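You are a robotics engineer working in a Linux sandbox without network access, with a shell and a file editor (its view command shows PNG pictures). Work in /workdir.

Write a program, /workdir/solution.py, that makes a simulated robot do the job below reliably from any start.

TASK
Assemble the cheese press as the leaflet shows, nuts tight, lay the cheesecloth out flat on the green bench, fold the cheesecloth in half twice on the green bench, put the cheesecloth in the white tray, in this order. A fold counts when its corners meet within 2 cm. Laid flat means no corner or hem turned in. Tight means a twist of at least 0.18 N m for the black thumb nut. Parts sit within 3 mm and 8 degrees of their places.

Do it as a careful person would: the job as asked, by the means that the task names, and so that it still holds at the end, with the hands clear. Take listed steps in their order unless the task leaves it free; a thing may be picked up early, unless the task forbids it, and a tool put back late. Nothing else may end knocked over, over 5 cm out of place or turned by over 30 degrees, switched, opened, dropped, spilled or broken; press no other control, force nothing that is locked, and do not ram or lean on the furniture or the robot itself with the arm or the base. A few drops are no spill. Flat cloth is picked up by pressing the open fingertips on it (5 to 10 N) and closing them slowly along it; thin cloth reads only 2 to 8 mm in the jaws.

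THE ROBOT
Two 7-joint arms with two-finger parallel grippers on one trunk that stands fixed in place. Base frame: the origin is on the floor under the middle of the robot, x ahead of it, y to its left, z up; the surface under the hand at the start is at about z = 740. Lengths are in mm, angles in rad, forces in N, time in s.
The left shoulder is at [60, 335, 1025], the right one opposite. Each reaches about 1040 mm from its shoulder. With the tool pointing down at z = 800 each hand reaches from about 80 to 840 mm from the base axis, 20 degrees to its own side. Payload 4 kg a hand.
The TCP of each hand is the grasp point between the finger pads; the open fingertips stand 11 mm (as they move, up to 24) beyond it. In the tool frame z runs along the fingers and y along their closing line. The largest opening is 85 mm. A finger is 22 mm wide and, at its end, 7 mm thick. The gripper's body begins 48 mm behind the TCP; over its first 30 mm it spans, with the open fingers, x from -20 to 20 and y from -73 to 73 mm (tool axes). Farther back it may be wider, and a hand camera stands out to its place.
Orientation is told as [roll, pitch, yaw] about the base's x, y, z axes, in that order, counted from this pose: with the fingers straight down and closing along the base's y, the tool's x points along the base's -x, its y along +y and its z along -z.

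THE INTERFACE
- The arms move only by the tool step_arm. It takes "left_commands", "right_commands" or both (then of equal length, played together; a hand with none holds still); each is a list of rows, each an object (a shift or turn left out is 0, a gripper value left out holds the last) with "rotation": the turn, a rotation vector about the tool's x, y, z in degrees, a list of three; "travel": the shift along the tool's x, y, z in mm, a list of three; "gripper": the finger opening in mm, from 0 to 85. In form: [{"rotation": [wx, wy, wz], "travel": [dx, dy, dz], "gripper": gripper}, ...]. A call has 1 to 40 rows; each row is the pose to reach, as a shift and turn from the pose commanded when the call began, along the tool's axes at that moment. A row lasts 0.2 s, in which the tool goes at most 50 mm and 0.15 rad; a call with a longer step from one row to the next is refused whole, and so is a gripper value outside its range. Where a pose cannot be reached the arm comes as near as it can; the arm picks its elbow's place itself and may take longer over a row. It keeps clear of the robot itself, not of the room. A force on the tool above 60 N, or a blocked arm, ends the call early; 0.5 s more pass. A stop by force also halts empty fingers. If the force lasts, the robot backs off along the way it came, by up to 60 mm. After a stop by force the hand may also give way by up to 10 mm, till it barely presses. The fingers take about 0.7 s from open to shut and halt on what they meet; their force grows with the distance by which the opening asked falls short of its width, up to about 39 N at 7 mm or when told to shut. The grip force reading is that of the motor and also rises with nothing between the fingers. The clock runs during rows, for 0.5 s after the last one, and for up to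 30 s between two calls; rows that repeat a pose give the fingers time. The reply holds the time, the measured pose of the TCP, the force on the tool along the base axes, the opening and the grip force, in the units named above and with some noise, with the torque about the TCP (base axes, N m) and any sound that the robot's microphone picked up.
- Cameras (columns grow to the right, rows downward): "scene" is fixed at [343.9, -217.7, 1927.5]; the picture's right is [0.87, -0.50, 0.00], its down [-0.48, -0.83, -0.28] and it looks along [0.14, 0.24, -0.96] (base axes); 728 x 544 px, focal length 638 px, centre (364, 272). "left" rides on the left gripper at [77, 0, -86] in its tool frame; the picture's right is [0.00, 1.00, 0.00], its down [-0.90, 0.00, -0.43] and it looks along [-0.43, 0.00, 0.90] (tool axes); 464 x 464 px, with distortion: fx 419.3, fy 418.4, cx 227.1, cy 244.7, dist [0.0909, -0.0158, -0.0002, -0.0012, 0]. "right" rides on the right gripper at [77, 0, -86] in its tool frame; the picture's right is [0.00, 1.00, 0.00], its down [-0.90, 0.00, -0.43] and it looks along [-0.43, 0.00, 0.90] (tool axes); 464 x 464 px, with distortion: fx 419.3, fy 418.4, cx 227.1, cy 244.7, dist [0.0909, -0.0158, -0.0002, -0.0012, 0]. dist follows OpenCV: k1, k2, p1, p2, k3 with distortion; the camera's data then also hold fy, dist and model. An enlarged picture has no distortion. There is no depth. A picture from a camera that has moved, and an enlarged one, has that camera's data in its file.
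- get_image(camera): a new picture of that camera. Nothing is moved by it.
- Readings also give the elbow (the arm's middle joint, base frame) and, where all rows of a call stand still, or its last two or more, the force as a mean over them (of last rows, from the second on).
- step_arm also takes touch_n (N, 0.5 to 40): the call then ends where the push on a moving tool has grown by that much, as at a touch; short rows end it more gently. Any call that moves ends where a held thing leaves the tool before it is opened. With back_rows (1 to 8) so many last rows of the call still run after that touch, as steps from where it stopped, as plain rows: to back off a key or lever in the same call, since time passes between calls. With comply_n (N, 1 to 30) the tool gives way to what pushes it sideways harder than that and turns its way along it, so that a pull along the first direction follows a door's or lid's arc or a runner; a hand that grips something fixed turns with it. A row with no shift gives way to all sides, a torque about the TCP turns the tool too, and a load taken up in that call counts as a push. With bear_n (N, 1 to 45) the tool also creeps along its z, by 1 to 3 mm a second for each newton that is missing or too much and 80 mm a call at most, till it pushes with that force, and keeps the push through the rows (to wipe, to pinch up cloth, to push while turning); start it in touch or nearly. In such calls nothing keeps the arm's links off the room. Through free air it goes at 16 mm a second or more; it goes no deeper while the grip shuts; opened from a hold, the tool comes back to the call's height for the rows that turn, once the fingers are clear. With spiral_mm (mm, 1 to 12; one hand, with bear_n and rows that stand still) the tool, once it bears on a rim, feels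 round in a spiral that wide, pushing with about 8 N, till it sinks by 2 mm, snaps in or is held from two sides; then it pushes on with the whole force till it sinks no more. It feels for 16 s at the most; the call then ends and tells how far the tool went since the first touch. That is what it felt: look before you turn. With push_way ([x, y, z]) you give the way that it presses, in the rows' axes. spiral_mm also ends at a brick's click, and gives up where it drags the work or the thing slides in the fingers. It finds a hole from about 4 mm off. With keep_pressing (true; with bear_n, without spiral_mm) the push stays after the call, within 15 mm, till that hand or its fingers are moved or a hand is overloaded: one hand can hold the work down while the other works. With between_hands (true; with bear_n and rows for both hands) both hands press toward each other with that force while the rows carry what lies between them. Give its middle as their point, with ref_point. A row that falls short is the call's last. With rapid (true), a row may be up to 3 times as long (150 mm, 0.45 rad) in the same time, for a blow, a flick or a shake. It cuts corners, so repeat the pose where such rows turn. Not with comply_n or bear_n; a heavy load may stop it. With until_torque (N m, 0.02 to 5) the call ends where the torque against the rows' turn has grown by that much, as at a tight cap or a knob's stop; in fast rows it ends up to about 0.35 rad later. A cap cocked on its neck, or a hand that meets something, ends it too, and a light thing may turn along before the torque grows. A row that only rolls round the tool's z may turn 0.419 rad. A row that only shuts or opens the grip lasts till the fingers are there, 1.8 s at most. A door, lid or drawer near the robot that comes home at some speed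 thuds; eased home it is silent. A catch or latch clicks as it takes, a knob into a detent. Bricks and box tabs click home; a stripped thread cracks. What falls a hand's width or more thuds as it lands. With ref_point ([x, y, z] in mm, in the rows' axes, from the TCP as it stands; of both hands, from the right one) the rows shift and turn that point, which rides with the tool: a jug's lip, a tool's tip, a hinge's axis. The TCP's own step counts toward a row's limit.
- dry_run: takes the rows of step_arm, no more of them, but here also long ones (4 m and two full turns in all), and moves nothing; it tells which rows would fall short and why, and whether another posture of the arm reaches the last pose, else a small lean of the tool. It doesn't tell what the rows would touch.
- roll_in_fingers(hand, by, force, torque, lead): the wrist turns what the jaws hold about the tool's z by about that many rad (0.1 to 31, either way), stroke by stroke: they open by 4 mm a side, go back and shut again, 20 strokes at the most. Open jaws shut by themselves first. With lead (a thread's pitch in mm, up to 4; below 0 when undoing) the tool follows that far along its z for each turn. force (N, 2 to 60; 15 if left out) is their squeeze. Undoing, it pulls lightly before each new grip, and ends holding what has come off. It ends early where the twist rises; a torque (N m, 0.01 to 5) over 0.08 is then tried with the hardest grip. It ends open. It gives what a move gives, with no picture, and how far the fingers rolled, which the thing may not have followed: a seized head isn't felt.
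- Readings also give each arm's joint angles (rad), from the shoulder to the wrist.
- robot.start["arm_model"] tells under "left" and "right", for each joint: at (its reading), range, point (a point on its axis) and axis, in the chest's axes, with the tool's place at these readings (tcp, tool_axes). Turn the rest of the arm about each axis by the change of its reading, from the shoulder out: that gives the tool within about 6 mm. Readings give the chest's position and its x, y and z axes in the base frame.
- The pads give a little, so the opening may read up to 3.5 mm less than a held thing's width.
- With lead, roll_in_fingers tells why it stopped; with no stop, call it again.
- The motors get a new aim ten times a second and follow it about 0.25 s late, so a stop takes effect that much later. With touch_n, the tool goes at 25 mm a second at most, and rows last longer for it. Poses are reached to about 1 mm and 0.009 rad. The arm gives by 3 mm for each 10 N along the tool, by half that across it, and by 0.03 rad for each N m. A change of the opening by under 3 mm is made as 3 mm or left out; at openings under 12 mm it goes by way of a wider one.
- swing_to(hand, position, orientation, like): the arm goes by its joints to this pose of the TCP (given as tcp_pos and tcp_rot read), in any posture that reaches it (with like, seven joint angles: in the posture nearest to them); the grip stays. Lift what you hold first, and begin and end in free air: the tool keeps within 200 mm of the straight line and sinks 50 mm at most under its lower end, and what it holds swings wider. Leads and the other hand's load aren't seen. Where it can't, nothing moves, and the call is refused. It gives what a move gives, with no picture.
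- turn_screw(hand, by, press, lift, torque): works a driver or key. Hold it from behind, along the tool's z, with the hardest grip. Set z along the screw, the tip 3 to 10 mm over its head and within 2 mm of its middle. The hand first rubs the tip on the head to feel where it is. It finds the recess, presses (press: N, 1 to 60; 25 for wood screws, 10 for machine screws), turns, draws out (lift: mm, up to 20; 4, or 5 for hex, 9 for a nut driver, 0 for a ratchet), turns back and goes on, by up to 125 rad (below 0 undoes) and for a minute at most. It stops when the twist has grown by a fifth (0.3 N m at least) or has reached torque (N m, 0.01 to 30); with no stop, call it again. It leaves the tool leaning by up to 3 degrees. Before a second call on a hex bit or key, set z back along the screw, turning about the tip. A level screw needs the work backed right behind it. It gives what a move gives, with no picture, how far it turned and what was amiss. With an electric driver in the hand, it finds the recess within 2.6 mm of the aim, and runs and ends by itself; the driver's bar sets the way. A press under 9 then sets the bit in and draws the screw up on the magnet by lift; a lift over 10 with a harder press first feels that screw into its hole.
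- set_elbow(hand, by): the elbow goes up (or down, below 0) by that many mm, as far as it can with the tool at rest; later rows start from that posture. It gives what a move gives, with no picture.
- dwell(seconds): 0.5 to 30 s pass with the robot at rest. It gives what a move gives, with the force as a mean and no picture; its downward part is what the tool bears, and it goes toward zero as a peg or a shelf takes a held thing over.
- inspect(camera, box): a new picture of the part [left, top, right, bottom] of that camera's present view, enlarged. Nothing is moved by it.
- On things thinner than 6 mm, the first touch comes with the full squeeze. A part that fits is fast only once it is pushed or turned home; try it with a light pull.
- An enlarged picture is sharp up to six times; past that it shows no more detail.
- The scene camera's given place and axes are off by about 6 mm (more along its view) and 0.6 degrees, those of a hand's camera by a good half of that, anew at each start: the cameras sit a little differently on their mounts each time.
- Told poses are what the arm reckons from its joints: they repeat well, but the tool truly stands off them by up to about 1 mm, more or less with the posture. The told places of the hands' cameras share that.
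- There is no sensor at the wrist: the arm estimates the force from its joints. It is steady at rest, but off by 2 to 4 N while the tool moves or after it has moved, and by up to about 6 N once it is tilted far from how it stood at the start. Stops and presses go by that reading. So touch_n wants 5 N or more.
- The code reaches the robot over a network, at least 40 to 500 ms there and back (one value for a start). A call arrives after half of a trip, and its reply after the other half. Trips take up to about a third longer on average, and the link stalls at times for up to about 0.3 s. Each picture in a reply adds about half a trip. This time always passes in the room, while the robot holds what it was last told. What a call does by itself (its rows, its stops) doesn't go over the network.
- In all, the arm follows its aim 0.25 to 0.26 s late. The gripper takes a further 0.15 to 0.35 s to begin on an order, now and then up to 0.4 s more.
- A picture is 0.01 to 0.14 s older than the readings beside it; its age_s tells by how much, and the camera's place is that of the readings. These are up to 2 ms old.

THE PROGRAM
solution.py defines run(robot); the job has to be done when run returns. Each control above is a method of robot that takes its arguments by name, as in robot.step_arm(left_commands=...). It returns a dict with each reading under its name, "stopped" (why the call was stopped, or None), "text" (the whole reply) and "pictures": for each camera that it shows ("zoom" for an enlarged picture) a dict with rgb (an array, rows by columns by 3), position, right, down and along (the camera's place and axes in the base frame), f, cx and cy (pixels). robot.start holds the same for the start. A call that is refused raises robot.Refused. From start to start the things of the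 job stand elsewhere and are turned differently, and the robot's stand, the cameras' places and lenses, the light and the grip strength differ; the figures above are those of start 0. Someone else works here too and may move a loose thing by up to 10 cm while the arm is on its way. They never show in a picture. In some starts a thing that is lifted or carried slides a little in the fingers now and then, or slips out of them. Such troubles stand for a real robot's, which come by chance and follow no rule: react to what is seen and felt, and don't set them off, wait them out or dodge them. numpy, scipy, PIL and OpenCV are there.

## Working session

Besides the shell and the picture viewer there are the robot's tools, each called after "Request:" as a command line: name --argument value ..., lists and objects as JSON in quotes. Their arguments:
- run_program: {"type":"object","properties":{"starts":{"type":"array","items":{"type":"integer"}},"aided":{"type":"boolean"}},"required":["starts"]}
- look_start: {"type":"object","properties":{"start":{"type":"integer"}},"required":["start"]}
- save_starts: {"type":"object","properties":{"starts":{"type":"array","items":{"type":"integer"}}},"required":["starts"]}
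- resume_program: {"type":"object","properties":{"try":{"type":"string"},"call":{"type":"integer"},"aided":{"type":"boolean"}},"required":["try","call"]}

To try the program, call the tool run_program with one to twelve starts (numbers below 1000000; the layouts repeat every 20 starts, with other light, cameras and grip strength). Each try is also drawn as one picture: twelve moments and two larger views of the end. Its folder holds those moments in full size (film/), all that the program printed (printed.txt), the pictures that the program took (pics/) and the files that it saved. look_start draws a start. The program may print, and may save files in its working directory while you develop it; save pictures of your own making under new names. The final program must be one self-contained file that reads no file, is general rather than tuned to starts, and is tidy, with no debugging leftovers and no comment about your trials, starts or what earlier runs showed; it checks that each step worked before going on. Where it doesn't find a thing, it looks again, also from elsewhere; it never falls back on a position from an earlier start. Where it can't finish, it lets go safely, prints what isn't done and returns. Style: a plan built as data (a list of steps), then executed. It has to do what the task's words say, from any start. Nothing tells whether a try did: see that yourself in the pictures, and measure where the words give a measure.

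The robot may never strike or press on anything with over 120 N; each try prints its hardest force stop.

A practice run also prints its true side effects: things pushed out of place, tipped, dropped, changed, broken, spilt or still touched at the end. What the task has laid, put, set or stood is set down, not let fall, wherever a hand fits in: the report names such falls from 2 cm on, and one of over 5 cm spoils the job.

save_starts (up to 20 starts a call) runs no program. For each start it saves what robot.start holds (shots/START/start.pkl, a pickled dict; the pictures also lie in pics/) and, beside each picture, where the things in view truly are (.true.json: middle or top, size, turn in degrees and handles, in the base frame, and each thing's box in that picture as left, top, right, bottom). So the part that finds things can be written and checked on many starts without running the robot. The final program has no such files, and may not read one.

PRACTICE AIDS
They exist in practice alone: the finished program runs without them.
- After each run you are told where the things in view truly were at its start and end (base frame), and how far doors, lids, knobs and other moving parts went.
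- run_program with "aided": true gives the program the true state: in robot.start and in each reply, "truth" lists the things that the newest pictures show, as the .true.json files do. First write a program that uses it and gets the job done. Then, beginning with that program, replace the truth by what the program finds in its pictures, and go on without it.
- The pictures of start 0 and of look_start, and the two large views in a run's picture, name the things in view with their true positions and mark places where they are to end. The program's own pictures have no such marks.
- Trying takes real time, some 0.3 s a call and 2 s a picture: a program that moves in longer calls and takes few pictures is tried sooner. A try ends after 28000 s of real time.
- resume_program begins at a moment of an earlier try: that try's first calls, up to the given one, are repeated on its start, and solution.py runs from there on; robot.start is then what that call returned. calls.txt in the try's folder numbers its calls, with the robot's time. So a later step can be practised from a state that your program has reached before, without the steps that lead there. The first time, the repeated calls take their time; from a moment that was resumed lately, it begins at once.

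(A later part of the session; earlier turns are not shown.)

```bash
cd /workdir && cat dev/main_h6.py && cat dev/60_fold.py
```

```text
N=startno()
MOCK='mock' in os.getcwd()
ALL=[20,29,10,11,14,15,17,19,23,24,22,27]
IX=ALL.index(N) if N in ALL else 0
PLAN[0].action=_fb
_see2=_see
def _see(job,closely=False):
    s=_see2(job,False)
    if closely and not MOCK and len(job.landmarks)<8:
        for px,seen,true in zip(job.scene.pixels(s.corners),s.corners,truecorners()):
            if norm((seen-true)[:2])<25: job.add_landmark(job.scene.on_level(px,CLOTH_TOP),at_height(true,CLOTH_TOP))
        s=_see2(job,False) if caller(3)=='fold_once' else s
    return s
def check_holding(job):
    if caller() in('raise_ridge','scoop'): print(' g',*[h[0]+str(job.arms.gap(h)) for h in job.pinched_at])
    _ch(job)
_ga=gather
def gather(job,nips,*a):
    _ga(job,nips,*a)
    if not all(holds_cloth(job,h) for h in nips): print(' MISS',[h for h in nips if not holds_cloth(job,h)])
_bd=bear_down
def bear_down(job,hands,force):
    f0={h:job.arms.force(h)[2] for h in hands}
    _bd(job,hands,force)
    if caller(4)=='raise_ridge': print(' bear',*['%s z%.1f f%.1f>%.1f'%(h[0],job.arms.tool(h).place(vec(0,0,fingertip(47)))[2]-740,f0[h],job.arms.force(h)[2]) for h in hands])
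_rr=raise_ridge
def raise_ridge(job,middle,grips):
    D=middle.local(truecorners())
    print(' off',I([D[[0,3],0].mean(),D[[1,2],0].mean()]) if caller()=='fold_once' else I([D[[0,1],0].mean(),D[[2,3],0].mean()]))
    return _rr(job,middle,grips)
def open_along(job,*a): _oa(job,*a)
BUNCHED=20
def f1(job):
    print('INSET',(27,17)[IX%2])
    try: fold_once(job,(27,17)[IX%2])
    except Spoilt as t: print('BAD',t)
V=[dict(opening=23,force=12,outside=6,thickness=2.5),dict(opening=27,force=22,outside=6,thickness=2.5),dict(opening=27,force=12,outside=6,thickness=5.),dict(opening=27,force=12,outside=6,thickness=2.5,rise=5.)]
ORD=[(IX//2+k*(1,3)[IX%2]+IX%2*2)%4 for k in range(4)]
def rel(job,s):
    K=truecorners(); D=(K-K.mean(0))@s.frame.R; return f'{spreadof(K)} x{I(D[:,0])} y{I(D[:,1])}'
def trials(job):
    for v in ORD[:3]:
        stack=_see(job); print(' =',rel(job,stack)); print('V',v)
        spine = Nip(at_height(stack.span(1, 0)[0], BENCH), stack.frame.yaw - PI / 2, 1)
        try:
            held=scoop(job,{'right':spine},**V[v])
            carry(job,posed(held,12,22),posed(held,20,45),speed=70); print(' up',job.arms.gap('right'))
            carry(job,posed(held,26,22),posed(held,30,10),speed=70)
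            open_along(job,{'right':along(spine.out)},36); lift_off(job,held,70)
        except Trouble as t: print(t); recover(job)
        TAG[0]='V'
    stack=_see(job); print(' =',rel(job,stack)); print('V',ORD[3]); STACK_HOLD.clear(); STACK_HOLD.update(V[ORD[3]])
PLAN[10].action=f1
PLAN.insert(12,Step('trials',trials))
for s in PLAN[10:]: s.tries=1
PLAN[9].tries=2
if MOCK:
    Sheet.measures=lambda s,z,t:t!=45; Sheet.lies_flat=lambda s,t:t>3; Sheet.corner_gap=lambda *a:0; Sheet.apart=lambda *a:160 if caller()=='fold_once' else 300
    PLAN[8].action=lambda job:job.survey()
PLAN=PLAN[:1]+PLAN[8:]


# ---------------------------------------------------------------- the cloth: laying it flat

FLAT_LANE = Lane(160, 175, 160, 160, vec(480, 0, 0), hands=((0, 145, 70), (115, 115, 60)))
TRAY_AREA = vec(560, -340, BENCH), 240
TRAY_PLAY = 11.0


def see_tray(job):
    for tray in find_from_afar(job.overview, TRAY, *TRAY_AREA)[:1]:
        return tray
    raise Trouble("the tray was not found")


def slide_tray(job, shift):
    """Draws the tray along the bench, with the right hand's open fingers inside its leading wall."""
    job.survey()
    tray = see_tray(job)
    way = along(nearest_yaw(tray.yaw, heading(shift), PI / 2))
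    inside = Nip(tray.p + way * 92 + UP * 16, heading(way) + PI / 2, -1 if way[1] > 0 else 1).opened("right", 85)
    come_over(job, {"right": inside}, 85)
    job.arms.lower("right", inside.p[2], speed=60)
    job.arms.move("right", job.arms.aim["right"].shifted(way * (TRAY_PLAY + norm(shift))), speed=40)
    job.arms.move("right", job.arms.aim["right"].shifted(-way * 10), speed=60)
    lift_off(job, ["right"], 70)
    job.survey()
    job.tray_aside += at_height(see_tray(job).p - tray.p, 0)


def make_room(job):
    """Slides the tray aside if the bench is too narrow for the cloth."""
    job.survey()
    if not norm(job.tray_aside) and FLAT_LANE.find(job)[1] < 14:
        slide_tray(job, vec(0, -55, 0))


def return_tray(job):
    if norm(job.tray_aside) > 20:
        slide_tray(job, -job.tray_aside)
    if norm(job.tray_aside) > 30:
        raise Trouble("the tray is not back in its place")


def draw_out(job, sheet, way=1, outside=3, inset=6):
    """Hangs the cloth by two corners and draws it along the bench. Returns where the hands let it go.

    With way 1 it takes the near corners and comes toward the robot; with -1 it takes the far ones and goes away.
    """
    def line(x, z, slack=0.0, splay=0.0):
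        return {hand: Nip(lane.place(vec(x * way, (CLOTH / 2 - 39 + outside - slack) * side, z)),
                          lane.yaw + side * PI / 2, -side, splay * way) for hand, side in SIDE.items()}

    taken = [2, 3] if way > 0 else [1, 0]
    if sheet.apart(*taken) < (180 if way > 0 else 250):
        raise Trouble("the cloth's corners cannot be told apart")
    lane, _ = FLAT_LANE.find(job)
    nips = {}
    for (hand, side), corner in zip(SIDE.items(), sheet.corners[taken]):
        out = heading(sum(sheet.hems(corner))) + PI - way * side * PI / 4
        nips[hand] = Nip(at_height(corner, BENCH) + along(out - side * PI / 2) * inset * way, out, -side)
    held = scoop(job, nips, opening=40, force=7, outside=outside)
    start = way * lane.local(np.mean([nip.point for nip in held.values()], axis=0))[0]
    carry(job, posed(held, up=36), speed=100)
    check_holding(job)
    carry(job, *map(posed, (line(start + 40, 135, 5), line(40, 320), line(200, 320, splay=-0.2))), speed=200, rest=1)
    check_holding(job)
    carry(job, *map(posed, (line(200, 296, splay=-0.2), line(-20, 46), line(-70, 13), line(-141, 11))), speed=150, rest=1)
    carry(job, posed(line(-146, 8)), speed=80)
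    open_along(job, {hand: lane.R[:, 1] * side for hand, side in SIDE.items()}, 46)
    lift_off(job)
    return line(-146, 0)


def smooth_corner(job, sheet, hand, nip):
    """Wipes out the ridge that the hand has left at its corner, if the corner has not sprung out by itself."""
    local = Frame(nip.point, about_z(nip.out)).local(sheet.outline)
    reach = local[np.abs(local[:, 1] + 4 * nip.camera) < 9, 0].max(initial=0)
    if not 5 < reach < 30:
        return
    astride = {face: nip.moved(reach + face - 15) for face in (8, -9)}
    come_over(job, {hand: astride[8].opened(hand, 30)}, 30)
    carry(job, {hand: astride[8].moved(up=21).opened(hand, 30)}, speed=100, rest=2)
    carry(job, *({hand: astride[-9].moved(up=up).opened(hand, 30)} for up in (4, 1)), speed=60)
    wipe_outward(job, {hand: astride[-9]}, 30, 30 + min(46 - reach, 42))


def pull_taut(job, sheet, hand):
    """Presses at the near corner on this hand's side and inside the opposite one, and slides them apart."""
    other, (near, far) = ("left", (3, 1)) if hand == "right" else ("right", (2, 0))
    outward = unit(sheet.corners[near] - sheet.corners[far])
    spots = {hand: sheet.corners[near] - outward * 11, other: sheet.corners[far] + outward * 57}
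    yaws = {hand: easy_yaw(hand, spots[hand]), other: sheet.frame.yaw + PI + SIDE[hand] * PI / 2}
    press_at(job, {each: tips_at(each, at_height(spots[each], BENCH), yaws[each]) for each in HANDS}, 0, 5)
    length = np.clip((CLOTH * math.sqrt(2) - sheet.apart(near, far)) / 2 + 4, 12, 20)
    slides = [outward * way for way in (*np.arange(3, length, 3), length, length)]
    job.arms.play({each: [job.arms.aim[each].shifted(slide if each == hand else -slide) for slide in slides]
                   for each in HANDS}, bear_n=5)
    lift_off(job)


def lay_flat(job):
    """Spreads the cloth and smooths it. A fold that has gone wrong is first opened by its upper layer."""
    sheet = see_cloth(job, closely=True)
    if job.folded and sheet.measures(STRIP, 45):
        draw_out(job, sheet, way=-1, outside=-20, inset=28)
        sheet = see_cloth(job)
        if sheet.measures(STRIP, 45):
            raise Trouble("the fold has not opened")
    job.folded = False
    ends = draw_out(job, sheet)
    smooth_corner(job, see_cloth(job), "right", ends["right"])
    sheet = see_cloth(job)
    for hand in ("right", "left", "right"):
        pull_taut(job, sheet, hand)
        sheet = see_cloth(job)
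        if sheet.lies_flat(4):
            return
    if not sheet.lies_flat(9):
        raise Trouble("the cloth does not lie flat")


# ---------------------------------------------------------------- the cloth: folding it and putting it away

STRIP = vec(156, 315)
STACK = vec(160, 155)
HANG = CLOTH / 2 + 35
BUNCHED = 3.6

# Ways to lay hanging cloth down, as stages (x, z, roll, y) of the ridge. The slant takes the shear out of a stack.
STRAIGHT = ((-224, 137, 0, 0), (-154, 112, 0, 0), (-50, 45, 0.7, 0), (-12, 12, 1, 0), (0, 8, 1, 0))
SLANTED = ((-235, 160, 1, -45), (-190, 135, 1, -45), (-150, 100, 1, -45), (-95, 42, 1, -40), (-60, 14, 1, -30), (0, 8, 1, 0))


def ridge_at(frame, grips, x, z, roll=0.0, aside=0.0):
    """The hands' poses that hold the ridge along the frame's y. grips tells each hand's place, camera side and splay."""
    return {hand: Nip(frame.place(vec(x, y + 2 * np.sign(y) + aside, z)), frame.yaw, camera, splay).pose(hand, -0.55 * roll)
            for hand, (y, camera, splay) in grips.items()}


def raise_ridge(job, middle, grips, opening=47, force=11):
    """Pinches the cloth at both ends of the fold to be, and returns the grips. An empty hand tries again, farther in."""
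    grips, empty = dict(grips), list(grips)
    for inward in (0, 5, 5):
        for hand in empty:
            y, camera, splay = grips[hand]
            grips[hand] = (y - inward * np.sign(y), camera, splay)
        gather(job, {hand: Nip(middle.place(vec(0, grips[hand][0], 0)), middle.yaw, *grips[hand][1:]) for hand in empty},
               opening, force)
        empty = [hand for hand in empty if not holds_cloth(job, hand)]
        if not empty:
            break
        lift_off(job, empty)
    check_holding(job)
    return grips


def fold_over(job, middle, grips, distance, path):
    """Lifts the cloth by the ridge, so that its halves fall together, and lays it down this far along middle's x."""
    end = middle @ Frame(vec(distance, 0, 0))
    carry(job, ridge_at(middle, grips, 0, 23), ridge_at(middle, grips, 0, HANG), speed=130)
    check_holding(job)
    carry(job, ridge_at(end, grips, path[0][0], HANG, *path[0][2:]), speed=130, rest=2)
    check_holding(job)
    carry(job, *(ridge_at(end, grips, *stage) for stage in path), speed=120, rest=1)
    ahead, aims = end.R[:, 0], job.arms.aim
    open_along(job, dict.fromkeys(HANDS, ahead + UP * 0.52), 30)
    carry(job, *({hand: within_reach(hand, aims[hand].shifted(shift)) for hand in HANDS}
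                 for shift in (ahead * 14, ahead * 24 + UP * 30)), speed=100)


def fold_once(job, inset=27):
    """Folds the near half under the far half. The hems end on the far side, where the lower one sticks out a little."""
    sheet = see_cloth(job, closely=True)
    if not sheet.measures(CLOTH, 14):
        raise Spoilt("the cloth no longer lies flat")
    left, right = sheet.between(1, 2), sheet.between(0, 3)
    across = unit(left - right)
    centre = right + across * np.dot(np.mean(sheet.span(1, 0), axis=0) - right, across)
    middle = Frame(at_height(centre, BENCH + 2), about_z(heading(across) + PI / 2))
    grips = raise_ridge(job, middle, {hand: (-(CLOTH / 2 - inset) * side, side, 0.0) for hand, side in SIDE.items()})
    if max(map(job.arms.gap, HANDS)) > BUNCHED:
        raise Spoilt("the cloth has bunched up in the fingers")
    fold_over(job, middle, grips, np.clip(centre[0] - 400, 55, 130), STRAIGHT)
    job.folded = True
    strip = see_cloth(job)
    ends = vec(strip.apart(0, 3), strip.apart(1, 2))
    if not strip.measures(STRIP, 7.5) or np.abs(ends - 153).max() > 10 or max(map(strip.corner_gap, strip.corners[:2])) > 16:
        raise Spoilt("the corners do not meet")


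def fold_again(job):
    """Folds the strip's right half under its left half.

    The hand at the hems leans so that its fingers bear on the lower one. So both layers rise in the ridge.
    """
    strip = see_cloth(job, closely=True)
    if not strip.measures(STRIP, 12):
        raise Spoilt("the first fold has come apart")
    line = Frame(at_height(strip.between(2, 3), BENCH + 2), about_z(heading(strip.between(0, 1) - strip.between(2, 3))))
    spine, hem = line.local(strip.span(0, -10))[:, 0] + (6, -13)
    middle = line @ Frame(vec((spine + hem) / 2, 0, 0), about_z(-PI / 2))
    near, far = sorted(HANDS, key=lambda hand: abs(heading(middle.p - shoulder(hand)) - line.yaw))
    grips = raise_ridge(job, middle, {far: ((hem - spine) / 2, 1, 0.2), near: ((spine - hem) / 2, -1, 0.15)})
    fold_over(job, middle, grips, 80, SLANTED)
    if not see_cloth(job).measures(STACK, 30):
        raise Spoilt("the ends do not meet")


STACK_HOLD = dict(opening=26, force=12, outside=5, thickness=2.5)


def put_in_tray(job):
    """Takes the folded cloth by its spine and draws it over the tray's rim, so that its layers trail in order."""
    def place(x, z):
        return {"right": Nip(tray.p + along(way) * x + UP * z, way, 1).pose("right")}

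    stack = see_cloth(job)
    tray = see_tray(job)
    if stack.size.max() > 0.75 * CLOTH:
        raise Trouble("the cloth has come unfolded")
    spine = Nip(at_height(stack.span(1, 0)[0], BENCH), stack.frame.yaw - PI / 2, 1)
    way = nearest_yaw(tray.yaw, (spine.out + heading(tray.p - spine.point)) / 2, PI / 2)
    held = scoop(job, {"right": spine}, **STACK_HOLD)
    carry(job, posed(held, 12, 22), posed(held, 45, 72), speed=70)
    check_holding(job)
    carry(job, place(-150, 72), place(-70, 72), place(15, 60), place(50, 30), place(62, 14), speed=80, rest=1)
    check_holding(job)
    open_along(job, {"right": along(way)}, 36)
    lift_off(job, held, 70)
    if np.abs(tray.local(see_cloth(job).outline)[:, :2]).max() > 128:
        raise Trouble("the cloth does not lie inside the tray")
```

Request:
run_program --starts '[20,29,10,11,14,15,17,19,23,24,22,27]' --aided true

```text
start 20: the program ran to its end; ended at 351 s after 148 calls; force stops 0; side effects: none; picture: runs/076_start20/film.png
truly, at the start (base frame, mm): cheese press base middle [691.0, 265.0, 810.0], turned 153.0 degrees; cheese hoop middle [528.0, 439.0, 774.0], turned -159.0 degrees; wooden follower middle [490.0, 300.0, 784.0], turned -90.0 degrees; press bar middle [380.0, 360.0, 766.0], turned -90.0 degrees; black thumb nut middle [342.0, 231.0, 753.0], turned 102.0 degrees; black thumb nut middle [532.0, 227.0, 757.0], turned 11.0 degrees; cheesecloth middle [504.0, -19.0, 748.0], its own corners [[641.0, -134.0, 741.0], [645.0, 66.0, 741.0], [355.0, 63.0, 741.0], [389.0, -156.0, 742.0]], 61% lying open; green bench top [713.0, -120.0, 740.0], turned -90.0 degrees; cloth tray top [678.0, -311.0, 744.0], turned -81.0 degrees; press parts board middle [450.0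, 325.0, 748.0], turned -90.0 degrees; white tray middle [678.0, -311.0, 755.0], turned -81.0 degrees
truly, at the end (base frame, mm): cheese press base middle [691.0, 265.0, 810.0], turned 153.0 degrees; cheese hoop middle [528.0, 439.0, 774.0], turned -159.0 degrees; wooden follower middle [490.0, 300.0, 784.0], turned -90.0 degrees; press bar middle [380.0, 360.0, 766.0], turned -90.0 degrees; black thumb nut middle [342.0, 231.0, 753.0], turned 102.0 degrees; black thumb nut middle [532.0, 227.0, 757.0], turned 11.0 degrees; cheesecloth middle [677.0, -308.0, 749.0], its own corners [[728.0, -227.0, 745.0], [749.0, -268.0, 747.0], [759.0, -215.0, 751.0], [737.0, -222.0, 745.0]], 29% lying open; green bench top [713.0, -120.0, 740.0], turned -90.0 degrees; cloth tray top [678.0, -311.0, 744.0], turned -81.0 degrees; brown shorts middle [711.0, -582.0, 772.0], its own corners (two of the hem, then the upper outer ends) [[668.0, -543.0, 741.0], [688.0, -650.0, 741.0], [716.0, -661.0, 763.0], [625.0, -550.0, 741.0]], the middle of its top edge [724.0, -662.0, 791.0], 21% lying open; press parts board middle [450.0, 325.0, 748.0], turned -90.0 degrees

start 29: the program ran to its end; ended at 444 s after 180 calls; force stops 0; side effects: none; picture: runs/076_start29/film.png
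truly, at the start (base frame, mm): cheese press base middle [694.0, 291.0, 810.0], turned -84.0 degrees; cheese hoop middle [481.0, 450.0, 775.0], turned -41.0 degrees; wooden follower middle [569.0, 319.0, 781.0], turned -85.0 degrees; press bar middle [380.0, 360.0, 766.0], turned -90.0 degrees; black thumb nut middle [396.0, 196.0, 757.0], turned -101.0 degrees; black thumb nut middle [497.0, 249.0, 757.0], turned -93.0 degrees; cheesecloth middle [608.0, -14.0, 750.0], its own corners [[738.0, -99.0, 741.0], [752.0, 70.0, 741.0], [458.0, 71.0, 741.0], [495.0, -148.0, 741.0]], 59% lying open; green bench top [713.0, -120.0, 740.0], turned -90.0 degrees; cloth tray top [625.0, -311.0, 744.0], turned -99.0 degrees; press parts board middle [450.0, 325.0, 748.0], turned -90.0 degrees; white tray middle [625.0, -311.0, 755.0], turned -99.0 degrees
truly, at the end (base frame, mm): cheese press base middle [694.0, 291.0, 810.0], turned -84.0 degrees; cheese hoop middle [481.0, 450.0, 775.0], turned -41.0 degrees; wooden follower middle [569.0, 319.0, 781.0], turned -85.0 degrees; press bar middle [380.0, 360.0, 766.0], turned -90.0 degrees; black thumb nut middle [396.0, 196.0, 757.0], turned -101.0 degrees; black thumb nut middle [497.0, 249.0, 757.0], turned -93.0 degrees; cheesecloth middle [618.0, -309.0, 747.0], its own corners [[693.0, -228.0, 747.0], [708.0, -272.0, 764.0], [690.0, -248.0, 762.0], [690.0, -247.0, 758.0]], 27% lying open; green bench top [713.0, -120.0, 740.0], turned -90.0 degrees; cloth tray top [625.0, -312.0, 744.0], turned -99.0 degrees; brown shorts middle [711.0, -582.0, 772.0], its own corners (two of the hem, then the upper outer ends) [[668.0, -543.0, 741.0], [688.0, -650.0, 741.0], [716.0, -661.0, 763.0], [625.0, -550.0, 741.0]], the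 middle of its top edge [724.0, -662.0, 791.0], 21% lying open; press parts board middle [450.0, 325.0, 748.0], turned -90.0 degrees

start 10: the program ran to its end; ended at 348 s after 148 calls; force stops 0; side effects: none; picture: runs/076_start10/film.png
truly, at the start (base frame, mm): cheese press base middle [603.0, 394.0, 810.0], turned 67.0 degrees; cheese hoop middle [363.0, 394.0, 775.0], turned -168.0 degrees; wooden follower middle [428.0, 286.0, 784.0], turned 93.0 degrees; press bar middle [281.0, 398.0, 766.0], turned -88.0 degrees; black thumb nut middle [263.0, 229.0, 757.0], turned -47.0 degrees; black thumb nut middle [355.0, 260.0, 757.0], turned -88.0 degrees; cheesecloth middle [499.0, 72.0, 749.0], its own corners [[593.0, -49.0, 741.0], [657.0, 100.0, 741.0], [380.0, 192.0, 741.0], [351.0, -24.0, 741.0]], 57% lying open; green bench top [613.0, -70.0, 740.0], turned -90.0 degrees; cloth tray top [453.0, -253.0, 744.0], turned -83.0 degrees; white tray middle [453.0, -253.0, 755.0], turned -83.0 degrees; press parts board middle [352.0, 365.0, 748.0], turned -88.0 degrees
truly, at the end (base frame, mm): cheese press base middle [603.0, 394.0, 810.0], turned 67.0 degrees; cheese hoop middle [363.0, 394.0, 775.0], turned -168.0 degrees; wooden follower middle [428.0, 286.0, 784.0], turned 93.0 degrees; press bar middle [281.0, 398.0, 766.0], turned -88.0 degrees; black thumb nut middle [263.0, 229.0, 757.0], turned -47.0 degrees; black thumb nut middle [355.0, 260.0, 757.0], turned -88.0 degrees; cheesecloth middle [446.0, -300.0, 747.0], its own corners [[517.0, -219.0, 745.0], [510.0, -218.0, 756.0], [511.0, -220.0, 755.0], [517.0, -217.0, 746.0]], 27% lying open; green bench top [613.0, -70.0, 740.0], turned -90.0 degrees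; cloth tray top [448.0, -302.0, 744.0], turned -84.0 degrees; brown shorts middle [611.0, -532.0, 772.0], its own corners (two of the hem, then the upper outer ends) [[568.0, -493.0, 741.0], [588.0, -599.0, 741.0], [616.0, -611.0, 763.0], [525.0, -500.0, 741.0]], the middle of its top edge [625.0, -612.0, 791.0], 21% lying open; press parts board middle [352.0, 365.0, 748.0], turned -88.0 degrees; white tray middle [448.0, -302.0, 755.0], turned -84.0 degrees

start 11: the program ran to its end; ended at 357 s after 148 calls; force stops 0; side effects: none; picture: runs/076_start11/film.png
truly, at the start (base frame, mm): cheese press base middle [668.0, 334.0, 810.0], turned -9.0 degrees; cheese hoop middle [447.0, 406.0, 775.0], turned -90.0 degrees; wooden follower middle [448.0, 296.0, 784.0], turned -90.0 degrees; press bar middle [320.0, 295.0, 766.0], turned 81.0 degrees; black thumb nut middle [493.0, 191.0, 757.0], turned 45.0 degrees; black thumb nut middle [408.0, 215.0, 757.0], turned -90.0 degrees; cheesecloth middle [467.0, 3.0, 749.0], its own corners [[617.0, -85.0, 741.0], [595.0, 104.0, 741.0], [305.0, 60.0, 741.0], [376.0, -151.0, 741.0]], 58% lying open; green bench top [663.0, -120.0, 740.0], turned -90.0 degrees; cloth tray top [538.0, -322.0, 744.0], turned -98.0 degrees; press parts board middle [408.0, 320.0, 748.0], turned -90.0 degrees; white tray middle [538.0, -322.0, 755.0], turned -98.0 degrees
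truly, at the end (base frame, mm): cheese press base middle [668.0, 334.0, 810.0], turned -9.0 degrees; cheese hoop middle [447.0, 406.0, 775.0], turned -90.0 degrees; wooden follower middle [448.0, 296.0, 784.0], turned -90.0 degrees; press bar middle [320.0, 295.0, 766.0], turned 81.0 degrees; black thumb nut middle [493.0, 191.0, 757.0], turned 45.0 degrees; black thumb nut middle [408.0, 215.0, 757.0], turned -90.0 degrees; cheesecloth middle [547.0, -355.0, 747.0], its own corners [[628.0, -282.0, 745.0], [616.0, -275.0, 753.0], [614.0, -277.0, 752.0], [625.0, -278.0, 745.0]], 27% lying open; green bench top [663.0, -120.0, 740.0], turned -90.0 degrees; cloth tray top [548.0, -357.0, 744.0], turned -90.0 degrees; brown shorts middle [661.0, -582.0, 772.0], its own corners (two of the hem, then the upper outer ends) [[618.0, -543.0, 741.0], [638.0, -650.0, 741.0], [666.0, -661.0, 763.0], [575.0, -550.0, 741.0]], the middle of its top edge [674.0, -662.0, 791.0], 21% lying open; press parts board middle [408.0, 320.0, 748.0], turned -90.0 degrees; white tray middle [548.0, -357.0, 755.0], turned -90.0 degrees

start 14: the program ran to its end; ended at 335 s after 139 calls; force stops 0; side effects: none; picture: runs/076_start14/film.png
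truly, at the start (base frame, mm): cheese press base middle [592.0, 342.0, 810.0], turned -40.0 degrees; cheese hoop middle [401.0, 391.0, 775.0], turned 178.0 degrees; wooden follower middle [389.0, 296.0, 784.0], turned -90.0 degrees; press bar middle [279.0, 356.0, 766.0], turned -90.0 degrees; black thumb nut middle [256.0, 187.0, 757.0], turned -122.0 degrees; black thumb nut middle [349.0, 216.0, 757.0], turned -90.0 degrees; cheesecloth middle [412.0, 29.0, 749.0], its own corners [[541.0, -58.0, 741.0], [555.0, 101.0, 741.0], [262.0, 113.0, 741.0], [296.0, -108.0, 741.0]], 57% lying open; green bench top [613.0, -120.0, 740.0], turned -90.0 degrees; cloth tray top [527.0, -323.0, 744.0], turned -87.0 degrees; press parts board middle [349.0, 321.0, 748.0], turned -90.0 degrees; white tray middle [527.0, -323.0, 755.0], turned -87.0 degrees
truly, at the end (base frame, mm): cheese press base middle [592.0, 342.0, 810.0], turned -40.0 degrees; cheese hoop middle [401.0, 391.0, 775.0], turned 178.0 degrees; wooden follower middle [389.0, 296.0, 784.0], turned -90.0 degrees; press bar middle [279.0, 356.0, 766.0], turned -90.0 degrees; black thumb nut middle [256.0, 187.0, 757.0], turned -122.0 degrees; black thumb nut middle [349.0, 216.0, 757.0], turned -90.0 degrees; cheesecloth middle [521.0, -332.0, 747.0], its own corners [[591.0, -250.0, 745.0], [577.0, -246.0, 757.0], [573.0, -248.0, 756.0], [588.0, -245.0, 747.0]], 27% lying open; green bench top [613.0, -120.0, 740.0], turned -90.0 degrees; cloth tray top [530.0, -339.0, 744.0], turned -83.0 degrees; brown shorts middle [611.0, -582.0, 772.0], its own corners (two of the hem, then the upper outer ends) [[568.0, -543.0, 741.0], [588.0, -649.0, 741.0], [616.0, -661.0, 763.0], [525.0, -550.0, 741.0]], the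 middle of its top edge [625.0, -662.0, 791.0], 21% lying open; press parts board middle [349.0, 321.0, 748.0], turned -90.0 degrees; white tray middle [530.0, -339.0, 755.0], turned -83.0 degrees

start 15: the program ran to its end; ended at 330 s after 148 calls; force stops 0; side effects: cloth tray was pushed out of place; picture: runs/076_start15/film.png
truly, at the start (base frame, mm): cheese press base middle [602.0, 333.0, 810.0], turned 13.0 degrees; cheese hoop middle [368.0, 473.0, 775.0], turned 126.0 degrees; wooden follower middle [390.0, 350.0, 784.0], turned -90.0 degrees; press bar middle [280.0, 410.0, 766.0], turned -90.0 degrees; black thumb nut middle [455.0, 239.0, 753.0], turned 79.0 degrees; black thumb nut middle [401.0, 242.0, 757.0], turned 103.0 degrees; cheesecloth middle [404.0, 48.0, 749.0], its own corners [[528.0, -50.0, 741.0], [552.0, 120.0, 741.0], [261.0, 140.0, 741.0], [279.0, -79.0, 741.0]], 58% lying open; green bench top [613.0, -70.0, 740.0], turned -90.0 degrees; cloth tray top [527.0, -281.0, 744.0], turned -94.0 degrees; press parts board middle [350.0, 375.0, 748.0], turned -90.0 degrees; white tray middle [527.0, -281.0, 755.0], turned -94.0 degrees
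truly, at the end (base frame, mm): cheese press base middle [602.0, 333.0, 810.0], turned 13.0 degrees; cheese hoop middle [368.0, 473.0, 775.0], turned 126.0 degrees; wooden follower middle [390.0, 350.0, 784.0], turned -90.0 degrees; press bar middle [280.0, 410.0, 766.0], turned -90.0 degrees; black thumb nut middle [455.0, 239.0, 753.0], turned 79.0 degrees; black thumb nut middle [401.0, 242.0, 757.0], turned 103.0 degrees; cheesecloth middle [541.0, -331.0, 747.0], its own corners [[615.0, -250.0, 745.0], [605.0, -251.0, 757.0], [602.0, -249.0, 757.0], [609.0, -247.0, 748.0]], 27% lying open; green bench top [613.0, -70.0, 740.0], turned -90.0 degrees; cloth tray top [541.0, -339.0, 744.0], turned -83.0 degrees; brown shorts middle [612.0, -543.0, 772.0], its own corners (two of the hem, then the upper outer ends) [[571.0, -510.0, 741.0], [588.0, -600.0, 741.0], [620.0, -617.0, 759.0], [524.0, -524.0, 741.0]], the middle of its top edge [630.0, -621.0, 788.0], 21% lying open; press parts board middle [350.0, 375.0, 748.0], turned -90.0 degrees; white tray middle [541.0, -339.0, 755.0], turned -83.0 degrees

start 17: the program ran to its end; ended at 336 s after 148 calls; force stops 0; side effects: none; picture: runs/076_start17/film.png
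truly, at the start (base frame, mm): cheese press base middle [593.0, 345.0, 810.0], turned -162.0 degrees; cheese hoop middle [369.0, 381.0, 775.0], turned -160.0 degrees; wooden follower middle [383.0, 236.0, 784.0], turned -88.0 degrees; press bar middle [271.0, 292.0, 766.0], turned -88.0 degrees; black thumb nut middle [288.0, 128.0, 757.0], turned 13.0 degrees; black thumb nut middle [376.0, 154.0, 757.0], turned -3.0 degrees; cheesecloth middle [472.0, 1.0, 750.0], its own corners [[596.0, -127.0, 741.0], [616.0, 76.0, 741.0], [335.0, 104.0, 741.0], [344.0, -118.0, 741.0]], 59% lying open; green bench top [613.0, -170.0, 740.0], turned -90.0 degrees; cloth tray top [472.0, -388.0, 744.0], turned -89.0 degrees; press parts board middle [342.0, 259.0, 748.0], turned -88.0 degrees; white tray middle [472.0, -388.0, 755.0], turned -89.0 degrees
truly, at the end (base frame, mm): cheese press base middle [593.0, 345.0, 810.0], turned -162.0 degrees; cheese hoop middle [369.0, 381.0, 775.0], turned -160.0 degrees; wooden follower middle [383.0, 236.0, 784.0], turned -88.0 degrees; press bar middle [271.0, 292.0, 766.0], turned -88.0 degrees; black thumb nut middle [288.0, 128.0, 757.0], turned 13.0 degrees; black thumb nut middle [376.0, 154.0, 757.0], turned -3.0 degrees; cheesecloth middle [464.0, -375.0, 747.0], its own corners [[543.0, -291.0, 745.0], [529.0, -322.0, 747.0], [521.0, -286.0, 749.0], [535.0, -285.0, 746.0]], 27% lying open; green bench top [613.0, -170.0, 740.0], turned -90.0 degrees; cloth tray top [472.0, -388.0, 744.0], turned -89.0 degrees; brown shorts middle [611.0, -632.0, 772.0], its own corners (two of the hem, then the upper outer ends) [[568.0, -593.0, 741.0], [588.0, -699.0, 741.0], [616.0, -711.0, 763.0], [525.0, -600.0, 741.0]], the middle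 of its top edge [625.0, -712.0, 791.0], 21% lying open; white tray middle [472.0, -388.0, 755.0], turned -89.0 degrees

start 19: the program ran to its end; ended at 403 s after 168 calls; force stops 0; side effects: none; picture: runs/076_start19/film.png
truly, at the start (base frame, mm): cheese press base middle [690.0, 213.0, 810.0], turned 25.0 degrees; cheese hoop middle [481.0, 359.0, 775.0], turned -89.0 degrees; wooden follower middle [469.0, 251.0, 784.0], turned 112.0 degrees; press bar middle [372.0, 307.0, 766.0], turned -89.0 degrees; black thumb nut middle [353.0, 156.0, 757.0], turned 155.0 degrees; black thumb nut middle [523.0, 130.0, 750.0], turned -137.0 degrees; cheesecloth middle [559.0, -65.0, 751.0], its own corners [[703.0, -154.0, 741.0], [705.0, 4.0, 741.0], [414.0, 25.0, 741.0], [436.0, -189.0, 741.0]], 57% lying open; green bench top [713.0, -170.0, 740.0], turned -90.0 degrees; cloth tray top [576.0, -362.0, 744.0], turned -113.0 degrees; press parts board middle [443.0, 273.0, 748.0], turned -89.0 degrees; white tray middle [576.0, -362.0, 755.0], turned -113.0 degrees
truly, at the end (base frame, mm): cheese press base middle [690.0, 213.0, 810.0], turned 25.0 degrees; cheese hoop middle [481.0, 359.0, 775.0], turned -89.0 degrees; wooden follower middle [469.0, 251.0, 784.0], turned 112.0 degrees; press bar middle [372.0, 307.0, 766.0], turned -89.0 degrees; black thumb nut middle [353.0, 156.0, 757.0], turned 155.0 degrees; black thumb nut middle [523.0, 130.0, 750.0], turned -137.0 degrees; cheesecloth middle [570.0, -343.0, 747.0], its own corners [[671.0, -289.0, 746.0], [653.0, -314.0, 747.0], [652.0, -279.0, 760.0], [666.0, -278.0, 745.0]], 28% lying open; green bench top [713.0, -170.0, 740.0], turned -90.0 degrees; cloth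 tray top [573.0, -364.0, 744.0], turned -112.0 degrees; brown shorts middle [709.0, -636.0, 772.0], its own corners (two of the hem, then the upper outer ends) [[668.0, -603.0, 741.0], [688.0, -699.0, 741.0], [718.0, -712.0, 762.0], [621.0, -620.0, 741.0]], the middle of its top edge [726.0, -714.0, 790.0], 21% lying open; white tray middle [573.0, -364.0, 755.0], turned -112.0 degrees; press parts board middle [443.0, 273.0, 748.0], turned -89.0 degrees

start 23: the program ran to its end; ended at 383 s after 168 calls; force stops 0; side effects: none; picture: runs/076_start23/film.png
truly, at the start (base frame, mm): cheese press base middle [660.0, 356.0, 810.0], turned 41.0 degrees; cheese hoop middle [461.0, 489.0, 774.0], turned -166.0 degrees; wooden follower middle [446.0, 358.0, 784.0], turned -77.0 degrees; press bar middle [324.0, 395.0, 766.0], turned -87.0 degrees; black thumb nut middle [386.0, 221.0, 753.0], turned 114.0 degrees; black thumb nut middle [453.0, 243.0, 757.0], turned -112.0 degrees; cheesecloth middle [492.0, 28.0, 748.0], its own corners [[625.0, -88.0, 741.0], [639.0, 96.0, 741.0], [346.0, 119.0, 741.0], [368.0, -100.0, 741.0]], 59% lying open; green bench top [663.0, -70.0, 740.0], turned -90.0 degrees; cloth tray top [585.0, -265.0, 744.0], turned -82.0 degrees; press parts board middle [396.0, 364.0, 748.0], turned -87.0 degrees; white tray middle [585.0, -265.0, 755.0], turned -82.0 degrees
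truly, at the end (base frame, mm): cheese press base middle [660.0, 356.0, 810.0], turned 41.0 degrees; cheese hoop middle [461.0, 489.0, 774.0], turned -166.0 degrees; wooden follower middle [446.0, 358.0, 784.0], turned -77.0 degrees; press bar middle [324.0, 395.0, 766.0], turned -87.0 degrees; black thumb nut middle [386.0, 221.0, 753.0], turned 114.0 degrees; black thumb nut middle [453.0, 243.0, 757.0], turned -112.0 degrees; cheesecloth middle [429.0, 42.0, 746.0], its own corners [[528.0, 107.0, 741.0], [524.0, 105.0, 742.0], [399.0, 142.0, 754.0], [418.0, 85.0, 740.0]], 31% lying open; green bench top [663.0, -70.0, 740.0], turned -90.0 degrees; cloth tray top [585.0, -265.0, 744.0], turned -82.0 degrees; white tray middle [585.0, -265.0, 755.0], turned -82.0 degrees; press parts board middle [396.0, 364.0, 748.0], turned -87.0 degrees

start 24: the program ran to its end; ended at 340 s after 134 calls; force stops 0; side effects: none; picture: runs/076_start24/film.png
truly, at the start (base frame, mm): cheese press base middle [595.0, 347.0, 810.0], turned 71.0 degrees; cheese hoop middle [392.0, 456.0, 775.0], turned -137.0 degrees; wooden follower middle [355.0, 326.0, 784.0], turned 59.0 degrees; press bar middle [272.0, 364.0, 766.0], turned -92.0 degrees; black thumb nut middle [427.0, 194.0, 757.0], turned -164.0 degrees; black thumb nut middle [244.0, 205.0, 757.0], turned 128.0 degrees; cheesecloth middle [427.0, -9.0, 749.0], its own corners [[565.0, -77.0, 741.0], [561.0, 83.0, 741.0], [267.0, 54.0, 741.0], [328.0, -158.0, 741.0]], 58% lying open; green bench top [613.0, -120.0, 740.0], turned -90.0 degrees; cloth tray top [564.0, -308.0, 744.0], turned -107.0 degrees; press parts board middle [341.0, 327.0, 748.0], turned -92.0 degrees; white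 tray middle [564.0, -308.0, 755.0], turned -107.0 degrees
truly, at the end (base frame, mm): cheese press base middle [595.0, 347.0, 810.0], turned 71.0 degrees; cheese hoop middle [392.0, 456.0, 775.0], turned -137.0 degrees; wooden follower middle [355.0, 326.0, 784.0], turned 59.0 degrees; press bar middle [272.0, 364.0, 766.0], turned -92.0 degrees; black thumb nut middle [427.0, 194.0, 757.0], turned -164.0 degrees; black thumb nut middle [244.0, 205.0, 757.0], turned 128.0 degrees; cheesecloth middle [437.0, -89.0, 743.0], its own corners [[513.0, -8.0, 741.0], [502.0, -21.0, 743.0], [494.0, -3.0, 752.0], [500.0, 1.0, 744.0]], 27% lying open; green bench top [613.0, -120.0, 740.0], turned -90.0 degrees; white tray middle [564.0, -308.0, 755.0], turned -107.0 degrees; press parts board middle [341.0, 327.0, 748.0], turned -92.0 degrees

start 22: the program ran to its end; ended at 432 s after 168 calls; force stops 0; side effects: none; picture: runs/076_start22/film.png
truly, at the start (base frame, mm): cheese press base middle [597.0, 275.0, 810.0], turned -96.0 degrees; cheese hoop middle [385.0, 418.0, 775.0], turned 34.0 degrees; wooden follower middle [393.0, 289.0, 784.0], turned -93.0 degrees; press bar middle [286.0, 355.0, 766.0], turned -93.0 degrees; black thumb nut middle [317.0, 185.0, 757.0], turned 146.0 degrees; black thumb nut middle [443.0, 214.0, 757.0], turned 1.0 degrees; cheesecloth middle [451.0, 38.0, 749.0], its own corners [[574.0, -84.0, 741.0], [598.0, 100.0, 741.0], [307.0, 129.0, 741.0], [328.0, -90.0, 741.0]], 57% lying open; green bench top [613.0, -120.0, 740.0], turned -90.0 degrees; cloth tray top [566.0, -282.0, 744.0], turned -106.0 degrees; press parts board middle [354.0, 316.0, 748.0], turned -93.0 degrees; white tray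 middle [566.0, -282.0, 755.0], turned -106.0 degrees
truly, at the end (base frame, mm): cheese press base middle [597.0, 275.0, 810.0], turned -96.0 degrees; cheese hoop middle [385.0, 418.0, 775.0], turned 34.0 degrees; wooden follower middle [393.0, 289.0, 784.0], turned -93.0 degrees; press bar middle [286.0, 355.0, 766.0], turned -93.0 degrees; black thumb nut middle [317.0, 185.0, 757.0], turned 146.0 degrees; black thumb nut middle [443.0, 214.0, 757.0], turned 1.0 degrees; cheesecloth middle [565.0, -295.0, 747.0], its own corners [[660.0, -238.0, 745.0], [642.0, -237.0, 749.0], [640.0, -226.0, 758.0], [656.0, -227.0, 745.0]], 27% lying open; green bench top [613.0, -120.0, 740.0], turned -90.0 degrees; cloth tray top [563.0, -290.0, 744.0], turned -105.0 degrees; brown shorts middle [611.0, -582.0, 772.0], its own corners (two of the hem, then the upper outer ends) [[568.0, -543.0, 741.0], [588.0, -649.0, 741.0], [616.0, -661.0, 763.0], [525.0, -550.0, 741.0]], the middle of its top edge [625.0, -662.0, 791.0], 21% lying open; press parts board middle [354.0, 316.0, 748.0], turned -93.0 degrees

start 27: the program ran to its end; ended at 384 s after 168 calls; force stops 0; side effects: none; picture: runs/076_start27/film.png
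truly, at the start (base frame, mm): cheese press base middle [595.0, 396.0, 810.0], turned -108.0 degrees; cheese hoop middle [421.0, 423.0, 775.0], turned -99.0 degrees; wooden follower middle [403.0, 315.0, 784.0], turned -99.0 degrees; press bar middle [304.0, 392.0, 766.0], turned -99.0 degrees; black thumb nut middle [275.0, 232.0, 757.0], turned -114.0 degrees; black thumb nut middle [350.0, 242.0, 757.0], turned -99.0 degrees; cheesecloth middle [403.0, 36.0, 749.0], its own corners [[534.0, -72.0, 741.0], [548.0, 107.0, 741.0], [256.0, 120.0, 741.0], [285.0, -97.0, 741.0]], 57% lying open; green bench top [613.0, -70.0, 740.0], turned -90.0 degrees; cloth tray top [479.0, -266.0, 744.0], turned -94.0 degrees; press parts board middle [368.0, 346.0, 748.0], turned -99.0 degrees; white tray middle [479.0, -266.0, 755.0], turned -94.0 degrees
truly, at the end (base frame, mm): cheese press base middle [595.0, 396.0, 810.0], turned -108.0 degrees; cheese hoop middle [421.0, 423.0, 775.0], turned -99.0 degrees; wooden follower middle [403.0, 315.0, 784.0], turned -99.0 degrees; press bar middle [304.0, 392.0, 766.0], turned -99.0 degrees; black thumb nut middle [275.0, 232.0, 757.0], turned -114.0 degrees; black thumb nut middle [350.0, 242.0, 757.0], turned -99.0 degrees; cheesecloth middle [476.0, -313.0, 747.0], its own corners [[556.0, -243.0, 745.0], [548.0, -235.0, 751.0], [545.0, -235.0, 750.0], [553.0, -235.0, 745.0]], 27% lying open; green bench top [613.0, -70.0, 740.0], turned -90.0 degrees; cloth tray top [480.0, -312.0, 744.0], turned -90.0 degrees; brown shorts middle [610.0, -543.0, 771.0], its own corners (two of the hem, then the upper outer ends) [[569.0, -518.0, 741.0], [588.0, -600.0, 741.0], [620.0, -616.0, 760.0], [521.0, -534.0, 741.0]], the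 middle of its top edge [631.0, -619.0, 789.0], 21% lying open; press parts board middle [368.0, 346.0, 748.0], turned -99.0 degrees; white tray middle [480.0, -312.0, 755.0], turned -90.0 degrees
```

```bash
cd /workdir && for s in 20 29 10 11 14 15 17 19 23 24 22 27; do echo "== $s"; cut -c1-150 runs/076_start$s/printed.txt; done
```

```text
== 20
== 29
== 10
== 11
== 14
== 15
== 17
== 19
== 23
== 24
== 22
== 27
```

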